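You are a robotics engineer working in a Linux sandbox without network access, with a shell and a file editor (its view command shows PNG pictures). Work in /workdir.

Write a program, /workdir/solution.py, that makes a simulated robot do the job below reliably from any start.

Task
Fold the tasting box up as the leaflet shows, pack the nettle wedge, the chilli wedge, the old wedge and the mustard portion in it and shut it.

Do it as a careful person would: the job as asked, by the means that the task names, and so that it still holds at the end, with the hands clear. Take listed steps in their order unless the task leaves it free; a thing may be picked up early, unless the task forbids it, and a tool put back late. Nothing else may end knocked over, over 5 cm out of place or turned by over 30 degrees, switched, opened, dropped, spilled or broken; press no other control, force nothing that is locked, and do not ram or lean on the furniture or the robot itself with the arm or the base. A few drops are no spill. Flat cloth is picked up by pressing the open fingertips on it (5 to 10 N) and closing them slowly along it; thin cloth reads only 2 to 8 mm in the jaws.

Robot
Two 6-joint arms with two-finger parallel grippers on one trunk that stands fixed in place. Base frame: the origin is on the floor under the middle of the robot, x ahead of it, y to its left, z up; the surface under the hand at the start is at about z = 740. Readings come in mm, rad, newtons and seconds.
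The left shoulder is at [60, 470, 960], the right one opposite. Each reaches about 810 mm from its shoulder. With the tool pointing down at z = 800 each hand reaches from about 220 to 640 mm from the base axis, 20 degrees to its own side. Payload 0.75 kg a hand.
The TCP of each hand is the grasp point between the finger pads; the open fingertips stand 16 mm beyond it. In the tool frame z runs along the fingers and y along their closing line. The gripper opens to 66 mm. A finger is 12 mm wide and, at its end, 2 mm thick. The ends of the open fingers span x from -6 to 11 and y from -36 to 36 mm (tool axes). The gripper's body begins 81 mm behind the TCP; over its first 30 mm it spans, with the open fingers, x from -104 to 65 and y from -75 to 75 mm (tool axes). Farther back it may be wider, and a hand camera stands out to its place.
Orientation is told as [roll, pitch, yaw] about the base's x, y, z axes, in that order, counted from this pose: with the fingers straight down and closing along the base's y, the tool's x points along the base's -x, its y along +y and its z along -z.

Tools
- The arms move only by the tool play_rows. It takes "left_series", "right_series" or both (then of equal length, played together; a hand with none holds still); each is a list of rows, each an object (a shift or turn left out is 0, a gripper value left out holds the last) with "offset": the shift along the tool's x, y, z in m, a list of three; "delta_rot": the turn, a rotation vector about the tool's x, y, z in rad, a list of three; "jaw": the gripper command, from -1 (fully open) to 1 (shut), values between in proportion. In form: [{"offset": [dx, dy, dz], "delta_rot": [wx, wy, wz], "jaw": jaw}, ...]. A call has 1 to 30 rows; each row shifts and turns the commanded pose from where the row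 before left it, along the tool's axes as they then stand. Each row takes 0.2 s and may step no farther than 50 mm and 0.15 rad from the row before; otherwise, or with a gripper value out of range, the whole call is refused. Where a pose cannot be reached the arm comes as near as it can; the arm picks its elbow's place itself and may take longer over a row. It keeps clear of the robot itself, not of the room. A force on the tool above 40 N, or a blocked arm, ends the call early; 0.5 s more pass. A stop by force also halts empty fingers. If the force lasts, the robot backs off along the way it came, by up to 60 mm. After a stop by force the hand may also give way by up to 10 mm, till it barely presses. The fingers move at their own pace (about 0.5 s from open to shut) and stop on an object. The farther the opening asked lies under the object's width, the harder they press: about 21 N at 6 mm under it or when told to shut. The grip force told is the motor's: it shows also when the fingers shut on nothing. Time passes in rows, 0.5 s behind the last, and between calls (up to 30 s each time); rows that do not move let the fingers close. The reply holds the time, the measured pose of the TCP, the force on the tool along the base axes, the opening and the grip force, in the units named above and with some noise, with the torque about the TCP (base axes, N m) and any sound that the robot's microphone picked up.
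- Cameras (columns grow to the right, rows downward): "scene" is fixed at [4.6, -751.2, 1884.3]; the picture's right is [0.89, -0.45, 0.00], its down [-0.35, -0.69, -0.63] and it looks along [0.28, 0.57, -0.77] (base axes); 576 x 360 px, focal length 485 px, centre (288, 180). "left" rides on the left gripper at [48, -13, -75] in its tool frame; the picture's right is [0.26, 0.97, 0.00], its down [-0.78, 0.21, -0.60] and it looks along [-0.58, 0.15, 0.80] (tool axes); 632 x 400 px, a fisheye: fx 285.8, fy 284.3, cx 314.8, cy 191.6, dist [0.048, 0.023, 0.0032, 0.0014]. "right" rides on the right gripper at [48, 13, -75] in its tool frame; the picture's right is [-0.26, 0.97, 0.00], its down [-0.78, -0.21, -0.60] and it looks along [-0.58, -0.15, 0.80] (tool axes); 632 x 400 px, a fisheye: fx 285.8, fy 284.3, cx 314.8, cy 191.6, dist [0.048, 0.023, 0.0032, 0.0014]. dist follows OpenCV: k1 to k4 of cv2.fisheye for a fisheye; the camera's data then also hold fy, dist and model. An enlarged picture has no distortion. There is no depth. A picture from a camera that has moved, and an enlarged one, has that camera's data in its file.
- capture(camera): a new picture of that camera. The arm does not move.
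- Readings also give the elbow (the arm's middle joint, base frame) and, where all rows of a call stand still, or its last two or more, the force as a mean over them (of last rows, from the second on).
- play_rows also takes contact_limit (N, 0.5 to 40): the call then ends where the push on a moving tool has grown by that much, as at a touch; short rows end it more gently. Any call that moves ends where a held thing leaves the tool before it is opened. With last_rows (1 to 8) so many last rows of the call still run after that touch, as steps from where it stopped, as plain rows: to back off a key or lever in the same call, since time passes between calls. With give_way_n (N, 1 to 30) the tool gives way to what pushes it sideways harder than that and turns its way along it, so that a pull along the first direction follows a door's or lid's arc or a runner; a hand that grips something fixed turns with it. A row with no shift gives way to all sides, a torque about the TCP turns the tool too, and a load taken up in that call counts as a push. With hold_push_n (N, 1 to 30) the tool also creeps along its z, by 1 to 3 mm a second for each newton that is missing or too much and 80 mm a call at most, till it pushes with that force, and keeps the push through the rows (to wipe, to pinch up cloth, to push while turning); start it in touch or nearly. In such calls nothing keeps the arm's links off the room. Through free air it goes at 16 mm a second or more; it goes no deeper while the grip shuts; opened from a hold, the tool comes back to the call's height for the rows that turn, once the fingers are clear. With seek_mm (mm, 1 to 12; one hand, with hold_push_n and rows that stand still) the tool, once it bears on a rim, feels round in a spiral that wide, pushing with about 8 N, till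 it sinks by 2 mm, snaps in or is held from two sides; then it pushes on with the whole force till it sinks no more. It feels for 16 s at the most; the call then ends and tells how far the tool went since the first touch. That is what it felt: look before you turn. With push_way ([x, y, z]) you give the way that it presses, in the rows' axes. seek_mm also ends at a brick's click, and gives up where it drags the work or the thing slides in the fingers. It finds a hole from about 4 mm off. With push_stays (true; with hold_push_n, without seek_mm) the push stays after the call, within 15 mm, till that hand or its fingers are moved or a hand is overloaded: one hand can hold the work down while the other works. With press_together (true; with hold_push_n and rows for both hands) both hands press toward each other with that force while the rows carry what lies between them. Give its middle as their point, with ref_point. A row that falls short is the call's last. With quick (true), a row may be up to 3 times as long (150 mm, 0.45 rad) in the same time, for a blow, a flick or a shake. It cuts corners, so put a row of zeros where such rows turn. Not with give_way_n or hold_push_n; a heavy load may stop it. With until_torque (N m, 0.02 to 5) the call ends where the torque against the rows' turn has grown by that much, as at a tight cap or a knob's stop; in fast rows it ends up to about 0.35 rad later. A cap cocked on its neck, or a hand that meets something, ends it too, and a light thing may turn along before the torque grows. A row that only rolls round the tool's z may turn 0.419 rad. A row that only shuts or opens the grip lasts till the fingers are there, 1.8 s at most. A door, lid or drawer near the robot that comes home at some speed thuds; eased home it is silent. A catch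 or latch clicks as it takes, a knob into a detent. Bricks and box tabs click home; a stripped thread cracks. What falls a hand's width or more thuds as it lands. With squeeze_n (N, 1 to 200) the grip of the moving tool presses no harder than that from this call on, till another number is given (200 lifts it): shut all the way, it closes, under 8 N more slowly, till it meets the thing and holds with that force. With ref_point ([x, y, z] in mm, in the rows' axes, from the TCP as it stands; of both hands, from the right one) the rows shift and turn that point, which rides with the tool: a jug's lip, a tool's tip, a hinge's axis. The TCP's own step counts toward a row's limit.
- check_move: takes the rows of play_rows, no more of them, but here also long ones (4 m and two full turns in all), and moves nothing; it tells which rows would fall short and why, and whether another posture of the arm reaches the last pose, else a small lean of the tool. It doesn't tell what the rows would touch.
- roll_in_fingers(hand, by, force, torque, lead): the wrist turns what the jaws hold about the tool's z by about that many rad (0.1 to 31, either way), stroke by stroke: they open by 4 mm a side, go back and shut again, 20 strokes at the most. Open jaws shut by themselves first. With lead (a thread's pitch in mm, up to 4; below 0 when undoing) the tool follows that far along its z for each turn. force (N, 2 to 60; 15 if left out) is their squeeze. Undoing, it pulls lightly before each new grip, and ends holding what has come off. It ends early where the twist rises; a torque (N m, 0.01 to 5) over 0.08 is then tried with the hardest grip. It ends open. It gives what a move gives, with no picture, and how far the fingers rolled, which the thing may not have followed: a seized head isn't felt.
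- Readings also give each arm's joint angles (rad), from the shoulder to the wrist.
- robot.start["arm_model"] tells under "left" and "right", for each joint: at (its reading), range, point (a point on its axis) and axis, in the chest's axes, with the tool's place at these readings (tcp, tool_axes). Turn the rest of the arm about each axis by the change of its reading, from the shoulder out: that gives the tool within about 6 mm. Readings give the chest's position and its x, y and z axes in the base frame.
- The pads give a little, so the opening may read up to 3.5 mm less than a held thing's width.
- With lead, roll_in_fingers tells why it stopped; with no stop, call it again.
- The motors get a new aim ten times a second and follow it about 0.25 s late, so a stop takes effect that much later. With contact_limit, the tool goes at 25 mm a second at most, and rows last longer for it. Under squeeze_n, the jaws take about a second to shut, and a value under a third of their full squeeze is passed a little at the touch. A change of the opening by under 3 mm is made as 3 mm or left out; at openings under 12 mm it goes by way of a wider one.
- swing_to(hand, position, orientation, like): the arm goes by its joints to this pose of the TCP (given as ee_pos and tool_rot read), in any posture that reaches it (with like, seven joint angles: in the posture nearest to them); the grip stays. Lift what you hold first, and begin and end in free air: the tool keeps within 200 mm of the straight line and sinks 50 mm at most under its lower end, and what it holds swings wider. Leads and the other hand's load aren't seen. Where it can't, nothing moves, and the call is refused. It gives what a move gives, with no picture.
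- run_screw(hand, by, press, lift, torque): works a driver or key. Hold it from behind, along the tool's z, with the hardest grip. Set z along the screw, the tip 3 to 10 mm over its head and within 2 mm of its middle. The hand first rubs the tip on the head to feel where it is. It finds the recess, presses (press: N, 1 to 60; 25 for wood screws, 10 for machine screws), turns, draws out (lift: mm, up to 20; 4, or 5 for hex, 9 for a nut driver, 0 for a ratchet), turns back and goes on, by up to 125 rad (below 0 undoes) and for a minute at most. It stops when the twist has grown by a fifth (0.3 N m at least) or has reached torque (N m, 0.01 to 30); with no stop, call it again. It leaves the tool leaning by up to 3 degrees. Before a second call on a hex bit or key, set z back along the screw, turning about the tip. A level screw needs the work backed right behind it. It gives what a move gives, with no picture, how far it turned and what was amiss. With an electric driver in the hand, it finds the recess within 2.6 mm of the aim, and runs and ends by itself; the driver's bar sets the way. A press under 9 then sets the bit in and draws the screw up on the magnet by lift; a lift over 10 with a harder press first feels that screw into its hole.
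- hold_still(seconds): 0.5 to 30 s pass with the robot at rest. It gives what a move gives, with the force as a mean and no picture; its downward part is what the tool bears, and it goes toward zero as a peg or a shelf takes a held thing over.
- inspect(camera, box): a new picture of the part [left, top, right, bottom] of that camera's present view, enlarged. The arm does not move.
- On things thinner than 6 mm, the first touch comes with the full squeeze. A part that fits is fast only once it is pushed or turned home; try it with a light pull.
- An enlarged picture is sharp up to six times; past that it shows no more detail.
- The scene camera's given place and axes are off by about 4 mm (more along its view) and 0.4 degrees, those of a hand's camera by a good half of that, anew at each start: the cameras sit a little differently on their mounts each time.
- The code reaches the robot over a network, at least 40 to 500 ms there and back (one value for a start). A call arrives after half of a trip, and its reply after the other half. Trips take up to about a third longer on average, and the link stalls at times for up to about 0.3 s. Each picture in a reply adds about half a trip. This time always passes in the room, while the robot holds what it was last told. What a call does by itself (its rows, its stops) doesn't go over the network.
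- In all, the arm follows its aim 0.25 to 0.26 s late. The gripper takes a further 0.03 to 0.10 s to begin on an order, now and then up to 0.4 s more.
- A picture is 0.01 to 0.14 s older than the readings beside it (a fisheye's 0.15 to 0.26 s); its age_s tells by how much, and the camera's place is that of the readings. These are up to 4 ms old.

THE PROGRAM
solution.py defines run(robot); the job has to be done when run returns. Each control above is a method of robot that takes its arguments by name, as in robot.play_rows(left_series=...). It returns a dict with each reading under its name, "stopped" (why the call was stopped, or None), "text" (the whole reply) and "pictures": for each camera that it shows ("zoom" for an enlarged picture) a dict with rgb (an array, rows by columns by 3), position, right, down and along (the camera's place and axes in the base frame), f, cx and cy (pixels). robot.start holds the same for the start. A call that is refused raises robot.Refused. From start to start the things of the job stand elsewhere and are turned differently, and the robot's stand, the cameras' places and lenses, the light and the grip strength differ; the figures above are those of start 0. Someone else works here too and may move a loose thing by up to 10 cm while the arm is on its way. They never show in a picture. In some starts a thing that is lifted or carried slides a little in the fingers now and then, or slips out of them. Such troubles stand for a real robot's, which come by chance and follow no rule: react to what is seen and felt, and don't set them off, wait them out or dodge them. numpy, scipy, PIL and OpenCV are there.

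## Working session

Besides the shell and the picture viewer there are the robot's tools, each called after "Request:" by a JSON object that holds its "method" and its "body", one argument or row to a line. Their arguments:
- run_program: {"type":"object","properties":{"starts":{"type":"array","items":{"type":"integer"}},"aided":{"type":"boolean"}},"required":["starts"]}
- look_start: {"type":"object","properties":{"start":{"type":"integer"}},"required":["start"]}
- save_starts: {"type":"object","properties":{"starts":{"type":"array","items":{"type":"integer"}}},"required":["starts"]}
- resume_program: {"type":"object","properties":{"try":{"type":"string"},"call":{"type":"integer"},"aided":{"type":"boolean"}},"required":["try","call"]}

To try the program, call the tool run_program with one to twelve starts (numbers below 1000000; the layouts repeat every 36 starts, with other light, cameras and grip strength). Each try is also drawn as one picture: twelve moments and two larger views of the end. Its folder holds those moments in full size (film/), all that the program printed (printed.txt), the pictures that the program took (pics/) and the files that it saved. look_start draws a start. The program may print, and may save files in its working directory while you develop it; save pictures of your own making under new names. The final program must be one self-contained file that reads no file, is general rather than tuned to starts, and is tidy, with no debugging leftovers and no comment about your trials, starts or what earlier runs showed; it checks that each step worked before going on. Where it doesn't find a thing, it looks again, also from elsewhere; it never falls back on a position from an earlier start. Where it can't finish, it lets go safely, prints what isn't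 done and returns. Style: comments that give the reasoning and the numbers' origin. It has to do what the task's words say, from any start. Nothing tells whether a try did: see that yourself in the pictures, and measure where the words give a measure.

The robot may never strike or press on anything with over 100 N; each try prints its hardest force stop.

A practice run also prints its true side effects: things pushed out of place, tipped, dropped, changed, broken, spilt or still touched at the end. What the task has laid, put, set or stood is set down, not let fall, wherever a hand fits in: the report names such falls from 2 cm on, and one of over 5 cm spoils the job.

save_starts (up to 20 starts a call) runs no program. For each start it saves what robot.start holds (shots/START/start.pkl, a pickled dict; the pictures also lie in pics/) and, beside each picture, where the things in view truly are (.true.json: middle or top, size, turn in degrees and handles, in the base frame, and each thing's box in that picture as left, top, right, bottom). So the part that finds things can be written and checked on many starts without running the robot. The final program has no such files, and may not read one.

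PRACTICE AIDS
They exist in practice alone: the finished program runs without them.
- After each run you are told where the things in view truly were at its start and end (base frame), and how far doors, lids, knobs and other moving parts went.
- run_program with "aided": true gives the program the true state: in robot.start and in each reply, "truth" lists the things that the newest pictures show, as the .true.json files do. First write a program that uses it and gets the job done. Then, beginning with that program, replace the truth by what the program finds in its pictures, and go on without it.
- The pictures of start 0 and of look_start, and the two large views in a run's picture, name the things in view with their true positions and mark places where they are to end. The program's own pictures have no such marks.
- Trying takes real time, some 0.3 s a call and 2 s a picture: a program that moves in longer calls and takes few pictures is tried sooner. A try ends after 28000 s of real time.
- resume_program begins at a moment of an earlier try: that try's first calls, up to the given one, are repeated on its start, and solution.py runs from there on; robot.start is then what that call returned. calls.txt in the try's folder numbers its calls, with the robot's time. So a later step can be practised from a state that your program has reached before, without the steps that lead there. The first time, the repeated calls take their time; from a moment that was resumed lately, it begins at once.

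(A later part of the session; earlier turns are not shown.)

```bash
cd /workdir; ls runs | tail -20; wc -l dev/src/*.py; df -h /workdir | tail -1
```

```text
086_start45
086_start46
086_start47
086_start48
086_start49
086_start50
086_start51
086_start52
087_start42
087_start47
087_start48
087_start53
087_start54
087_start55
087_start56
087_start58
087_start59
087_start60
087_start61
087_start62
    84 dev/src/10_base.py
   153 dev/src/20_arm.py
    75 dev/src/30_vision.py
    98 dev/src/35_box.py
   231 dev/src/40_blank.py
   126 dev/src/45_items.py
   263 dev/src/50_robot.py
   521 dev/src/60_fold.py
   322 dev/src/65_pack.py
   182 dev/src/70_job.py
    23 dev/src/80_run.py
   153 dev/src/90_dev.py
  2231 total
/dev/vda        252G  4.8G   77G   6% /
```

```bash
cd /workdir; tail -30 runs/087_start48/log.txt; echo ------; tail -30 runs/087_start58/log.txt
```

```text
  in 25: in(-46.4,27.3) out(6.3,23.7) g0 F[1.  0.8 0.5] nFE=90 fFE=90 nBE=91 FW=90 WT=90 IW=89
  in 35: in(-40.8,20.0) out(6.1,20.2) g0 F[-0.5 -0.  -0.5] nFE=90 fFE=90 nBE=91 FW=90 WT=90 IW=89
  in 42: in(-38.4,13.8) out(2.3,14.0) g0 F[0.7 0.9 0.5] nFE=90 fFE=90 nBE=91 FW=90 WT=90 IW=89
  w42 d0.0: in(-36.1,8.0) out(4.6,8.4) g0 F[-0.9 -0.6  0.5] nFE=90 fFE=90 nBE=91 FW=90 WT=90 IW=89
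  w38 d0.0: in(-33.6,7.8) out(4.2,8.0) g0 F[1.  1.4 2.7] nFE=90 fFE=90 nBE=91 FW=90 WT=90 IW=89
  w34 d0.0: in(-31.1,9.2) out(3.7,9.2) g0 F[1.3 1.6 1.8] nFE=90 fFE=90 nBE=91 FW=90 WT=90 IW=89
  w30 d0.0: in(-26.2,8.6) out(3.9,8.6) g0 F[1.3 2.  2.5] nFE=90 fFE=90 nBE=91 FW=90 WT=90 IW=89
  w26 d0.0: in(-23.0,8.0) out(3.2,8.0) g0 F[2.  2.1 3.5] nFE=90 fFE=90 nBE=91 FW=90 WT=90 IW=89
  w22 d0.0: in(-18.8,8.7) out(3.2,8.7) g0 F[1.5 1.8 2.4] nFE=90 fFE=90 nBE=91 FW=90 WT=90 IW=89
  w18 d0.0: in(-14.1,8.4) out(3.9,8.3) g0 F[1.3 2.  2.8] nFE=90 fFE=90 nBE=91 FW=90 WT=90 IW=89
  w14 d0.0: in(-10.6,8.2) out(3.5,8.1) g0 F[1.9 2.5 3.6] nFE=90 fFE=90 nBE=91 FW=90 WT=90 IW=89
  w10 d0.0: in(-8.6,8.3) out(2.0,8.2) g1 F[3.4 3.4 4.7] nFE=90 fFE=90 nBE=91 FW=90 WT=90 IW=89
  pull 0: in(-7.3,8.0) out(1.1,8.0) g22 F[1.3 1.8 1.8] nFE=90 fFE=90 nBE=91 FW=90 WT=90 IW=90
  pinch: in(-7.3,8.0) out(1.1,8.0) g22 F[0.7 1.5 1.3] nFE=90 fFE=90 nBE=91 FW=90 WT=90 IW=90
  home 30: in(-7.3,7.4) out(1.1,7.4) g22 F[  0.6   0.6 -28.7] nFE=90 fFE=90 nBE=91 FW=90 WT=90 IW=90
  top 0: in(-5.9,57.7) out(-5.9,57.7) g0 F[-1.  -1.5 -2.6] nFE=90 fFE=90 nBE=91 FW=90 WT=89 IW=90
  top 8: in(-5.7,55.7) out(-5.7,55.7) g0 F[-0.4 -0.9 -8.2] nFE=90 fFE=90 nBE=91 FW=90 WT=89 IW=90
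  top 16: in(-5.8,55.5) out(-5.8,55.5) g0 F[ -0.1  -0.7 -15.9] nFE=90 fFE=90 nBE=91 FW=90 WT=89 IW=90
  top 24: in(-5.8,55.2) out(-5.8,55.2) g0 F[  0.1  -0.5 -23.4] nFE=90 fFE=90 nBE=91 FW=90 WT=91 IW=89
SEE 545 [398.8  57.4   2.1] n431 fS=91(90) fFE=86(90) fBE=97(94) nS=90(90) nFE=86(90) nBE=95(91) FW=70(90) WT=66(91) IW=74(89) box [402.0, 57.0, 742.0] 2 t0 nS
Traceback (most recent call last):
  File "solution.py", line 2067, in run
    steps[0][1]()
    ~~~~~~~~~~~^^
  File "solution.py", line 2014, in front
    raise Trouble("the inner wall's tabs would not click home")
<run_path>.Trouble: the inner wall's tabs would not click home

Not done: lock the front wall, pack the portions, fold the wings and the flap in, shut the lid (the inner wall's tabs would not click home).
END None 551 box [402.0, 57.0, 742.0] 2 t0 nS=90 fS=90? nFE=90? fFE=90? nBE=91 fBE=94? FW=90 WT=91 IW=89
------
  in 25: in(-45.1,27.4) out(4.6,24.3) g0 F[0.9 1.  0.2] fFE=90 nBE=93 fBE=94 FW=90 WT=90 IW=89
  in 35: in(-41.0,20.1) out(3.0,20.4) g0 F[0.6 0.7 0.3] fFE=90 nBE=93 fBE=94 FW=90 WT=90 IW=89
  in 42: in(-38.5,15.6) out(2.9,16.0) g0 F[-0.1  0.8 -1.7] fFE=90 nBE=93 fBE=94 FW=90 WT=90 IW=89
  w42 d0.0: in(-37.8,9.8) out(3.1,10.0) g0 F[0.3 0.8 0.1] fFE=90 nBE=93 fBE=94 FW=90 WT=90 IW=89
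  w38 d0.0: in(-34.2,8.8) out(3.8,9.0) g0 F[0.7 1.3 1.6] fFE=90 nBE=93 fBE=94 FW=90 WT=90 IW=89
  w34 d0.0: in(-29.7,9.5) out(4.5,9.7) g0 F[-0.2  0.6  0.1] fFE=90 nBE=93 fBE=94 FW=90 WT=90 IW=89
  w30 d0.0: in(-25.8,9.6) out(5.4,9.7) g0 F[-0.9 -0.3 -0.7] fFE=90 nBE=93 fBE=94 FW=90 WT=90 IW=89
  w26 d0.0: in(-22.2,9.6) out(4.0,9.8) g0 F[-0.3 -0.  -0.4] fFE=90 nBE=93 fBE=94 FW=90 WT=90 IW=89
  w22 d0.0: in(-17.7,8.5) out(4.5,8.5) g0 F[0.6 1.6 2.1] fFE=90 nBE=93 fBE=94 FW=90 WT=90 IW=89
  w18 d0.0: in(-14.5,8.8) out(3.7,8.9) g0 F[0.9 1.6 1.8] fFE=90 nBE=93 fBE=94 FW=90 WT=90 IW=89
  w14 d0.0: in(-10.0,9.4) out(4.2,9.4) g0 F[0.2 0.9 0.6] fFE=90 nBE=93 fBE=94 FW=90 WT=90 IW=89
  w10 d0.0: in(-7.6,9.4) out(2.8,9.4) g1 F[1.3 1.5 1.5] fFE=90 nBE=93 fBE=94 FW=90 WT=90 IW=89
  pull 0: in(-6.3,9.6) out(2.1,9.6) g18 F[0.  0.7 0.2] fFE=90 nBE=93 fBE=94 FW=90 WT=90 IW=90
  pinch: in(-6.3,9.7) out(2.1,9.7) g18 F[-0.6  0.3 -0.4] fFE=90 nBE=93 fBE=94 FW=90 WT=90 IW=90
  home 30: in(-6.2,6.9) out(2.6,7.0) g18 F[  1.4   1.6 -25.8] fFE=90 nBE=93 fBE=94 FW=90 WT=90 IW=90
  top 0: in(-6.0,56.2) out(-6.0,56.3) g0 F[ 0.2 -0.1 -0.2] fFE=90 nBE=93 fBE=94 FW=90 WT=89 IW=90
  top 8: in(-5.9,56.2) out(-5.9,56.3) g0 F[ 0.2 -0.1 -8.2] fFE=90 nBE=93 fBE=94 FW=90 WT=89 IW=90
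  top 16: in(-5.9,56.2) out(-5.9,56.3) g0 F[  0.8   0.3 -15.7] fFE=90 nBE=93 fBE=94 FW=90 WT=90 IW=90
  top 24: in(-5.4,56.3) out(-5.4,56.5) g0 F[  0.6   0.2 -23.9] fFE=90 nBE=93 fBE=94 FW=90 WT=90 IW=89
SEE 516 [399.2  55.   -0.2] n363 fS=91(90) fFE=85(90) fBE=98(94) nS=92(90) nFE=86(90) nBE=98(93) FW=70(90) WT=65(90) IW=74(89) box [397.0, 58.0, 742.0] 0 t0 nS
Traceback (most recent call last):
  File "solution.py", line 2067, in run
    steps[0][1]()
    ~~~~~~~~~~~^^
  File "solution.py", line 2014, in front
    raise Trouble("the inner wall's tabs would not click home")
<run_path>.Trouble: the inner wall's tabs would not click home

Not done: lock the front wall, pack the portions, fold the wings and the flap in, shut the lid (the inner wall's tabs would not click home).
END None 522 box [397.0, 58.0, 742.0] 0 t0 nS=90 fS=90? nFE=90? fFE=90? nBE=93 fBE=94? FW=90 WT=90 IW=89
```

```bash
cd /workdir; cat dev/src/70_job.py dev/src/80_run.py
```

```text
# ---------------------------------------------------------------------------------------------
# The job
# ---------------------------------------------------------------------------------------------

# The places of the box at which both hands reach all that a part of the work needs.
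TRAY_PLACE, PACK_PLACE, LID_PLACE, SHUT_PLACE = vec(400, 60, 0), vec(350, 210, 0), vec(400, 150, 0), vec(385, 0, 0)
LOCKED = {"top": 88, "inner": 92, "near front ear": 90, "far front ear": 90}


class Job:
    """The steps of the job. A crease springs back to 0.66 * (angle - 15) degrees, so each free
    panel is bent to about 155 degrees to stay square, and every step ends with a look at it."""

    def __init__(self, rig):
        self.rig = rig
        self.box = self.packer = self.place = None

    def attempt(self, act, *arguments):
        """Do something to the box, and take the hands off it whether that works or not."""
        try:
            act(*arguments)
            self.box.release()
        except Trouble as why:
            log('   STOPPED', why)
            self.box.holder = None
            self.rig.back_off()

    def until(self, done, act, tries, failure, guesses=({},), **ranges):
        """Act and look until a test passes. `ranges` are those of the creases that the act moves."""
        for count in range(tries):
            if done():
                return
            if act != self.slide:
                self.keep_within(16)
            self.attempt(act, count)
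            self.box.see(guesses, **ranges)
        if not done():
            raise Trouble(failure)

    def slide(self, _):
        self.box.slide(self.place)

    def keep_within(self, margin):
        """Slide the box back if it, or a point 200 mm out on it, is so far from its place."""
        self.until(lambda: np.abs((self.box.shape.place - self.place) * (1, 1, 200)).max() < margin,
                   self.slide, 6, "the box would not slide into place")

    def bring(self, place, middle, margin):
        self.place, self.box.middle = place, middle
        self.keep_within(margin)

    def for_arm(self, hand, place):
        """A place, shifted by the error of the foot of the arm whose reach it tests."""
        return place + np.r_[self.rig.arms[hand].error[6:8], 0]

    def swept(self, goal, angles):
        """The outlines that the box covers on its way to a place."""
        steps = [outlines(Shape(place, angles)) for place in np.linspace(self.box.shape.place, goal, 5)[1:]]
        return [np.vstack(panel) for panel in zip(*steps)]

    def prepare(self):
        self.box = Folder(self.rig, self.rig.calibrate())
        self.packer = Packer(self.box)
        goal = self.for_arm("left", TRAY_PLACE)
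        # The left hand lies low beyond the blank's end when it lifts the front wall.
        hand = apply(flat(*goal), [(u, v, 0) for u in (-30, 30) for v in (200, 262)])
        tray = apply(flat(*self.for_arm("left", PACK_PLACE)), PANELS["floor"].corners)
        self.packer.clear(self.swept(goal, {}) + [hand, tray])
        self.box.shape = self.rig.find(self.box.shape)
        self.bring(goal, 0, 5)

    def stand_up(self, name, hand, lift, push, top, least, **others):
        """Fold a side, wing or flap. `lift` and `push` are where to hold, and where along the crease to work."""
        box, pushed = self.box, []

        def fold(count):
            # The pushing pad is sure to catch an edge that stands at 11 degrees, and mostly one at 8.
            least_start = 20 if count - 1 in pushed else 11 if count < 3 else 8
            if box.angle(name) < least_start:
                box.hold(hand, lift[0], jaw=56, press=26)
                box.start_fold(name, lift[1])
            else:
                pushed.append(count)
                box.hold(hand, push[0], press=24)
                box.push_over(name, push[1], top + 4 * (box.angle(name) > 45))

        self.until(lambda: box.angle(name) > least, fold, 14, f"the {name} would not stay up", **{name: (-3, 110)}, **others)

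    def sides(self):
        for where in ("far", "near"):
            self.stand_up(where + " side", "right", ((0, -15), 70), ((0, 22), 43), 152, 82,
                          **{f"{where} {end} ear": (-60, 20) for end in ("front", "back")})

    def ears(self):
        box, sides = self.box, {"far side": (70, 100), "near side": (70, 100)}
        # The back ears are bent farther and for longer: nothing pushes them square afterwards.
        for end, hand, spot, jaw, top, dwell in (("back", "left", (0, 50), 60, 163, 6), ("front", "right", (0, -35), 50, 160, 1)):
            ears = [f"{where} {end} ear" for where in ("far", "near")]

            def fold(_):
                box.hold(hand, spot, jaw=jaw, tilt=22, press=22)
                for ear in ears:
                    if box.angle(ear) < 70:
                        box.fold_ear(ear, top, dwell)
                for side in sides if end == "front" else ():
                    box.nudge(side)

            self.until(lambda: min(map(box.angle, ears)) > 70, fold, 3, f"the {end} ears would not stay in",
                       **sides, **dict.fromkeys(ears, (-40, 120)))

    def front(self):
        box, rig = self.box, self.rig

        def lift(_):
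            box.hold("right", (0, -35), jaw=50, tilt=22)
            box.lift_edge("front", 109.5)

        def roll():
            clicks = rig.clicks
            box.hold("right", (0, -35), jaw=50, tilt=22)
            if box.roll_front():
                box.press_top(0)
            if rig.clicks > clicks:
                box.shape.angles.update(LOCKED, front=89.5)
                box.fixed = list(LOCKED)

        for _ in range(4):
            self.until(lambda: box.angle("front") > 6, lift, 10, "the front wall would not lift", front=(-3, 45))
            checkpoint(self, f'edge{_}')
            self.attempt(roll)
            if box.fixed:
                box.see(front=(40, 95))
            else:
                box.see([{"front": 6, "top": 0, "inner": 0}, {"front": 50, "top": 40, "inner": 10}, {"front": 50, "top": 55, "inner": 50}],
                        front=(-3, 70), top=(0, 70), inner=(0, 70))
            if box.fixed and box.angle("front") > 80:
                return
            box.fixed = []
        raise Trouble("the inner wall's tabs would not click home")

    def pack(self):
        goal = self.for_arm("left", PACK_PLACE)
        self.packer.clear(self.swept(goal, self.box.shape.angles))
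        self.bring(goal, -110, 8)
        for name in PORTIONS:
            self.packer.pack(name)

    def wings(self):
        self.bring(self.for_arm("right", LID_PLACE), -225, 8)
        for where in ("far", "near"):
            self.stand_up(where + " wing", "left", ((0, -195), -280), ((0, -232), -255), 157, 85)
        # The flap is left short of square, so that it will spring against the front wall.
        self.stand_up("flap", "left", ((0, -195), 0), ((0, -240), 0), 125, 55)

    def shut(self):
        box = self.box

        def turned():
            return box.angle("back") + box.angle("lid")

        def lift(_):
            box.pinch_front()
            box.tuck_ear(1)
            box.tuck_ear(-1)
            box.raise_lid()

        def close(_):
            if turned() < 166:
                box.push_lid()
                if not box.tuck_flap():
                    return
            box.press_lid()

        self.bring(SHUT_PLACE, -50, 10)
        checkpoint(self, 'back')
        self.until(lambda: turned() > 14, lift, 3, "the lid would not lift", back=(0, 60), lid=(-6, 40))
        checkpoint(self, 'raised')
        self.until(lambda: turned() > 174, close, 4, "the lid would not stay shut",
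                   [{"back": 88, "lid": 92, "flap": 88}, {"back": 50, "lid": 55, "flap": 40}, {"back": 25, "lid": 0}],
                   back=(15, 90), lid=(-6, 96), flap=(0, 100))


def run(robot):
    rig = Rig(robot)
    job = Job(rig)
    steps = [("make room for the blank", job.prepare), ("fold the sides up", job.sides),
             ("fold the ears in", job.ears), ("lock the front wall", job.front),
             ("pack the portions", job.pack), ("fold the wings and the flap in", job.wings),
             ("shut the lid", job.shut)]
    try:
        while steps:
            steps[0][1]()
            checkpoint(job, steps[0][1].__name__)
            del steps[0]
        print("The box is folded, packed and shut.")
    except Exception as why:
        log(traceback.format_exc()[-600:])
        print(f"Not done: {', '.join(name for name, _ in steps)} ({why}).")
    for retreat in [rig.back_off] * bool(steps) + [rig.rest]:
        try:
            retreat()
        except (Trouble, robot.Refused) as why:
            print(f"The hands could not be taken right out of the way ({why}).")
```

```bash
cd /workdir; cat dev/src/35_box.py dev/src/40_blank.py
```

```text
# ---------------------------------------------------------------------------------------------
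# The box as a set of hinged panels
# ---------------------------------------------------------------------------------------------
# The box frame has its origin on the table under the middle of the box's floor. Its u axis
# points away from the robot and v to the robot's left, where the front wall is. The sizes are
# measured in pictures of the flat blank.

CARD = 2.8               # thickness of the card (mm); it hinges about its middle
U, V = vec(1, 0, 0), vec(0, 1, 0)


def crease(origin, out):
    """The frame of a crease: x points out along its flat panel, y along the crease, z up."""
    return pose(origin, np.stack([out, np.cross(UP, out), UP], 1))


class Panel:
    def __init__(self, parent, at, out, corners):
        self.parent = parent
        self.crease = crease((*at, 0), out)
        self.corners = np.c_[corners, np.zeros(len(corners))]
        self.length = ((self.corners - self.crease[:3, 3]) @ out).max()
        edges = np.roll(self.corners, -1, 0) - self.corners
        self.outward = unit(np.cross(edges, UP))
        self.outward *= np.sign(self.outward[0] @ (self.corners[0] - self.corners.mean(0)))
        self.bounds = (self.outward * self.corners).sum(1)
        # Points every 5 mm along the edges, in the middle of the card, and the ways out from them.
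        rim = [(corner + unit(edge) * s + UP * CARD / 2, out)
               for corner, edge, out in zip(self.corners, edges, self.outward)
               for s in np.arange(4, np.linalg.norm(edge) - 3.9, 5)]
        self.rim, self.rim_out = np.reshape(rim, (-1, 2, 3)).transpose(1, 0, 2)
        grid = np.mgrid[-150:150:3.0, -380:220:3.0, CARD / 2:CARD:CARD].reshape(3, -1).T
        self.face = grid[(grid @ self.outward.T < self.bounds).all(1)]


def strip(*half):
    """An outline that is the same on both sides of the v axis."""
    return list(half) + [(-u, v) for u, v in half[::-1]]


PANELS = {
    "floor": Panel(None, (0, 0), V, strip((91.5, -96.5), (91.5, 96.5))),
    "front": Panel("floor", (0, 96.5), V, strip((91.5, 96.5), (91.5, 149.6))),
    "top": Panel("front", (0, 149.6), V, strip((89, 149.6), (89, 156.4))),
    "inner": Panel("top", (0, 156.4), V, strip((89, 156.4), (86.5, 209.4))),
    "back": Panel("floor", (0, -96.5), -V, strip((91.5, -149.5), (91.5, -96.5))),
    "lid": Panel("back", (0, -149.5), -V, strip((87, -332.7), (87, -149.5))),
    "flap": Panel("lid", (0, -332.7), -V, strip((70.5, -377.3), (82.5, -332.7))),
}
for where, s in (("near", -1), ("far", 1)):
    PANELS[where + " side"] = Panel("floor", (91.5 * s, 0), U * s, np.multiply(
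        [(91.5, -93.2), (145, -93.2), (145, 93.2), (91.5, 93.2)], (s, 1)))
    for end, t in (("front", 1), ("back", -1)):
        PANELS[f"{where} {end} ear"] = Panel(where + " side", (118 * s, 93.2 * t), V * t, np.multiply(
            [(94, 93.2), (143.2, 93.2), (143.2, 133.5), (133, 153.5), (94, 153.5)], (s, t)))
    PANELS[where + " tab"] = Panel("inner", (50 * s, 209.4), V, np.multiply(
        [(34, 209.4), (67, 209.4), (66, 212.4), (35, 212.4)], (s, 1)))
    PANELS[where + " wing"] = Panel("lid", (87 * s, -240), U * s, np.multiply(
        [(87, -326), (132.4, -307.6), (132.4, -203), (122, -184), (112, -170), (100, -158),
         (87, -154.3)], (s, 1)))


def folded(angles):
    """For each panel, the move from its place in the flat blank to where the angles put it."""
    moves = {None: np.eye(4)}
    for name, panel in PANELS.items():
        hinge = panel.crease[:3, 3] + UP * CARD / 2
        moves[name] = moves[panel.parent] @ about(hinge, -panel.crease[:3, 1] * rad(angles.get(name, 0)))
    return moves


class Shape:
    """The box as it stands: its place (x, y, yaw) and the angles of its creases in degrees."""

    def __init__(self, place, angles=()):
        self.place, self.angles = np.array(place, float), dict(angles)
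        self.frame = flat(*place)

    def moves(self):
        return {name: self.frame @ move for name, move in folded(self.angles).items() if name}

    def values(self, free):
        return np.r_[self.place[:2], deg(self.place[2]), [self.angles.get(name, 0) for name in free]]

    def with_values(self, free, x):
        return Shape((x[0], x[1], rad(x[2])), {**self.angles, **dict(zip(free, x[3:]))})

    def local(self, place):
        """A place on the table (x, y, yaw) in the box frame."""
        return np.r_[apply(inverse(self.frame), (*place[:2], TABLE))[:2], place[2] - self.place[2]]

    def on_table(self, place):
        return np.r_[apply(self.frame, (*place[:2], 0))[:2], place[2] + self.place[2]]

    def corners(self):
        return np.vstack([apply(move, PANELS[name].corners) for name, move in self.moves().items()])


# ---------------------------------------------------------------------------------------------
# Fitting the box to pictures, and calibrating the arms and cameras on the flat blank
# ---------------------------------------------------------------------------------------------

def first_hit(moves, eye, points):
    """How far the rays from the eye through the points go before they meet card; else inf."""
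    rays = unit(points - eye)
    nearest = np.full(len(rays), np.inf)
    for name, move in moves.items():
        panel, start, way = PANELS[name], apply(inverse(move), eye), rays @ move[:3, :3]
        reach = (CARD / 2 - start[2]) / (way[:, 2] + 1e-9)
        inside = ((start + way * reach[:, None]) @ panel.outward.T < panel.bounds + 0.1).all(1)
        nearest = np.where(inside & (reach > 0), np.minimum(nearest, reach), nearest)
    return nearest


class Contours:
    """The points of the panels' edges that a view should show, and the borders found near them."""

    def __init__(self, view, shape, names=PANELS):
        self.view, moves, eye = view, shape.moves(), view.T[:3, 3]
        parts = []
        for name in names:
            panel, R = PANELS[name], moves[name][:3, :3]
            middle, out = apply(moves[name], panel.rim), panel.rim_out @ R.T
            along = np.cross(R[:, 2], out)
            across = unit(np.cross(middle - eye, along))
            across *= np.sign((across * out).sum(1))[:, None]
            # Of the card's two faces, the one that lies farther out in the picture makes the contour.
            local = panel.rim + np.sign(across @ R[:, 2])[:, None] * UP * CARD / 2
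            parts.append((np.full(len(local), name), local, apply(moves[name], local), along, across,
                          (across * out).sum(1) < 0.12))
        owner, local, X, along, across, edge_on = (np.concatenate(part) for part in zip(*parts))
        depth = np.linalg.norm(X - eye, axis=1)
        behind = np.minimum(*(first_hit(moves, eye, X + d * across) for d in (1, 5))) - depth
        shows = (first_hit(moves, eye, X - 2.5 * across) > depth - 10) & (behind > 18)
        shows &= ~(edge_on & np.isfinite(behind))
        self.owner, self.local, self.on_card = owner[shows], local[shows], np.isfinite(behind[shows])
        X, along, across = X[shows], along[shows], across[shows]
        self.px, self.unhidden = view.project(X), view.unhidden(X)
        self.tangent = view.project(X + along) - self.px
        self.normal = unit(self.tangent[:, ::-1] * (-1, 1))
        self.normal *= np.sign((self.normal * (view.project(X + across) - self.px)).sum(1))[:, None]

    def borders(self, steps):
        """How sharp a border there is at each step (half pixels) outward from each point.

        Against the table the card shows by its colour; against other card an upright panel
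        shows by its shade. Means along the edge smooth out the flutes, 8 mm apart.
        """
        view = self.view
        px = (self.px[:, None, None] + self.normal[:, None, None] * steps[:, None, None]
              + self.tangent[:, None, None] * vec(-2.7, 0, 2.7)[:, None])
        card, green, light = (np.nan_to_num(view.sample(image, px).mean(2))
                              for image in (view.card, view.green, view.light))
        inner, outer = np.s_[:, :-12], np.s_[:, 12:]
        # Grey beyond the card is the floor past the table's edge, unless it is the robot.
        against_table = (card[:, 4:-8] - card[:, 8:-4]) * (
            (green[outer] > 0.65) | (self.unhidden[:, None] & (card[outer] < 0.4) & (light[outer] > 0)))
        against_card = (light[:, 8:-4] - light[:, 4:-8]) * 2 * (card[outer] > 0.65) * (
            light[outer] - light[inner] > 0.1)
        return np.where(self.on_card[:, None], against_card, against_table) * (card[inner] > 0.65)

    def match(self, reach):
        """Move the pixels onto the borders within so many pixels; drop the points without one."""
        steps = np.arange(-reach - 3, reach + 3.01, 0.5)
        sharp = self.borders(steps)
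        rows, best = np.arange(len(sharp)), sharp.argmax(1)
        found = (sharp[rows, best] > 0.15) & (best > 0) & (best < sharp.shape[1] - 1)
        best = np.clip(best, 1, sharp.shape[1] - 2)
        a, b, c = (sharp[rows, best + k] for k in (-1, 0, 1))
        shift = steps[best + 6] + 0.5 * np.clip(0.5 * (a - c) / (a - 2 * b + c - 1e-9), -1, 1)
        self.px = self.px + self.normal * shift[:, None]
        for key in ("owner", "local", "on_card", "px", "normal"):
            setattr(self, key, getattr(self, key)[found])
        self.names, self.index = np.unique(self.owner, return_inverse=True)
        return self

    def misfit(self, moves, T=None):
        """How far (pixels) the model's points lie from the borders found."""
        M = np.reshape([moves[name] for name in self.names], (-1, 4, 4))[self.index]
        X = np.einsum("nij,nj->ni", M[:, :3, :3], self.local) + M[:, :3, 3]
        # A border of shade may lie on either side of the cut edge, so it counts for less.
        return ((self.view.project(X, T) - self.px) * self.normal).sum(1) / (1 + 1.5 * self.on_card)


def robust_fit(residuals, x, prior, spread, scale, rounds=4):
    """Gauss-Newton with Cauchy weights of the given scale, and a prior on every parameter."""
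    x = np.array(x, float)
    for _ in range(rounds):
        r = residuals(x)
        J = np.stack([(residuals(x + d) - r) / 1e-3 for d in np.eye(len(x)) * 1e-3], 1)
        w = 1 / (1 + (r / scale) ** 2) / scale ** 2
        H = J.T @ (J * w[:, None]) + np.diag(1 / spread ** 2)
        x -= np.linalg.solve(H, J.T @ (w * r) + (x - prior) / spread ** 2)
    return x, np.linalg.inv(H)


def search(view, shape, turns):
    """Rough place of the box in a wide view: card inside its outline and table around it."""
    x, y, card = view.on_table(view.card)
    evidence = ((card > 0.65) * 1.0 - (view.on_table(view.green)[2] > 0.65)).astype(np.float32)
    ray = shape.frame[:3, 3] - view.T[:3, 3]
    best = (-np.inf, None)
    for yaw in shape.place[2] + rad(np.arange(-turns, turns + 1, 2)):
        mask = np.zeros((221, 221), np.uint8)
        for name, move in Shape((0, 0, yaw), shape.angles).moves().items():
            corners = apply(move, PANELS[name].corners)
            shadow = corners - np.outer((corners[:, 2] - TABLE) / ray[2], ray)
            cv2.fillPoly(mask, [np.round(shadow[:, 1::-1] / 4 + 110).astype(np.int32)], 1)
        kernel = (2.0 * mask - cv2.dilate(mask, np.ones((13, 13), np.uint8))).astype(np.float32)
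        score = cv2.filter2D(evidence, -1, kernel, borderType=cv2.BORDER_CONSTANT) / mask.sum()
        at = np.unravel_index(score.argmax(), score.shape)
        if score[at] > best[0]:
            best = (score[at], Shape((x[at], y[at], yaw), shape.angles))
    return best


def evidence(view, shape, names):
    """How much speaks for some panels being where the shape has them: the card that they alone
    account for (in patches of 16 pixels), less the background that they would hide, and the points of
    their edges that lie on a border of shade."""
    moves, eye = shape.moves(), view.T[:3, 3]
    others = {name: move for name, move in moves.items() if name not in names}
    total = 0.0
    for name in names:
        X = apply(moves[name], PANELS[name].face)
        X = X[np.isinf(first_hit(others, eye, X))]
        px = view.project(X)
        area = np.abs(np.linalg.det(np.stack([view.project(X + 3 * moves[name][:3, k]) - px for k in (0, 1)], 1)))
        card = view.sample(view.card, px)
        bare = (view.sample(view.green, px) > 0.65) | (view.unhidden(X) & (card < 0.4))
        total += area / 16 @ ((card > 0.65) * 1.0 - bare)
    contours = Contours(view, shape, names)
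    sharp = contours.borders(np.arange(-4.5, 4.6, 0.5)).max(1, initial=0)[contours.on_card]
    return total + (np.clip(sharp / 0.3, 0, 1) - 0.2).sum()


def with_children(name):
    return [name] + [child for other, panel in PANELS.items() if panel.parent == name
                     for child in with_children(other)]


def refine(views, shape, spreads, reaches, names=PANELS):
    """Fit the place and the angles in `spreads`, which tells how far off each may be."""
    free = list(spreads)
    x = prior = shape.values(free)
    for reach in reaches:
        seen = [Contours(view, shape.with_values(free, x), names).match(reach) for view in views]

        def residuals(x):
            moves = shape.with_values(free, x).moves()
            return np.concatenate([contours.misfit(moves) for contours in seen])

        x, cover = robust_fit(residuals, x, prior, vec(20, 20, 5, *spreads.values()),
                              max(0.5, reach / 6), rounds=3)
    shape = shape.with_values(free, x)
    shape.doubt = dict(zip(["x", "y", "yaw"] + free, np.sqrt(np.diag(cover))))
    shape.support = int((np.abs(residuals(x)) < 1).sum())
    return shape


def fit_shape(views, shape, ranges, fixed=()):
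    """Fit the box to views. `ranges` gives the lowest and highest angle of the creases just worked."""
    unknown = {child for name in ranges for child in with_children(name)}
    loose = [name for name in {**shape.angles, **ranges} if name not in fixed]
    shape = refine(views, shape, {name: 2.0 for name in loose if name not in unknown}, (24, 12, 6, 3),
                   [name for name in PANELS if name not in unknown])
    # A second round, because an ear is only found once its side is, and helps to find the side.
    for _ in range(1 + (len(ranges) > 1)):
        for name, (low, high) in ranges.items():
            def score(angle):
                trial = Shape(shape.place, {**shape.angles, name: angle})
                return sum(evidence(view, trial, with_children(name)) for view in views)

            shape.angles[name] = max(np.arange(low, high + 1, 3.0), key=score)
    return refine(views, shape, dict.fromkeys(loose, 4.0), (5, 3, 3))


def lock_on(view, blank):
    """Match the flat blank in a view whose camera may be 20 mm and 6 degrees off its given pose."""
    given, centre = view.T, apply(view.T, (0, 0, 90))     # the errors turn about the fingertips
    x, moves = np.zeros(6), blank.moves()
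    for reach in (45, 30, 16, 8, 4, 3):
        view.T = small(x, centre) @ given
        contours = Contours(view, blank).match(reach)
        view.T = given
        if len(contours.px) < 30:
            return None

        def residuals(x):
            return contours.misfit(moves, small(x, centre) @ given)

        x, _ = robust_fit(residuals, x, np.zeros(6), vec(4, 4, 4, 1.5, 1.5, 1.5), max(0.5, reach / 6))
    return contours if np.median(np.abs(residuals(x))) < 0.5 else None


# Spreads of the errors, from the task sheet: joint offsets (degrees), then the arm's foot, the
# hand camera and the scene camera (mm and degrees).
ARM_SPREAD = vec(1, 1, 1, 3, 3, 3, 6, 6, 6, 0.5, 0.5, 0.5, 2.5, 2.5, 5, 0.3, 0.3, 0.3)
SCENE_SPREAD = vec(4, 4, 8, 0.4, 0.4, 0.4)


def adjust(arms, shots, scene, place):
    """Fit all errors and the blank's place to matched outlines.

    `shots` are (hand or None for the scene camera, joints, matched contours). Gives the median
    misfit of each shot in pixels, the scene camera's pose and the blank's place.
    """
    def unpack(x):
        errors = {"left": x[:18], "right": x[18:36]}
        cameras = [arms[h].camera(q, errors[h]) if h else scene @ small(x[36:42])
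                   for h, q, _ in shots]
        return errors, cameras, dict.fromkeys(PANELS, flat(x[42], x[43], rad(x[44])))

    def misfits(x):
        _, cameras, moves = unpack(x)
        return [contours.misfit(moves, T) for T, (_, _, contours) in zip(cameras, shots)]

    prior = np.r_[np.zeros(42), place[:2], deg(place[2])]
    # Neighbouring outline points share their errors, so the priors get the weight of ten.
    spread = np.r_[ARM_SPREAD, ARM_SPREAD, SCENE_SPREAD, 50, 50, 10] / 3
    x = prior.copy()
    for scale in (20, 5, 1.5, 0.6, 0.5):
        x, _ = robust_fit(lambda x: np.concatenate(misfits(x)), x, prior, spread, scale, rounds=2)
    for hand, error in unpack(x)[0].items():
        arms[hand].error = error
    return ([np.median(np.abs(r)) for r in misfits(x)], scene @ small(x[36:42]),
            vec(x[42], x[43], rad(x[44])))
```

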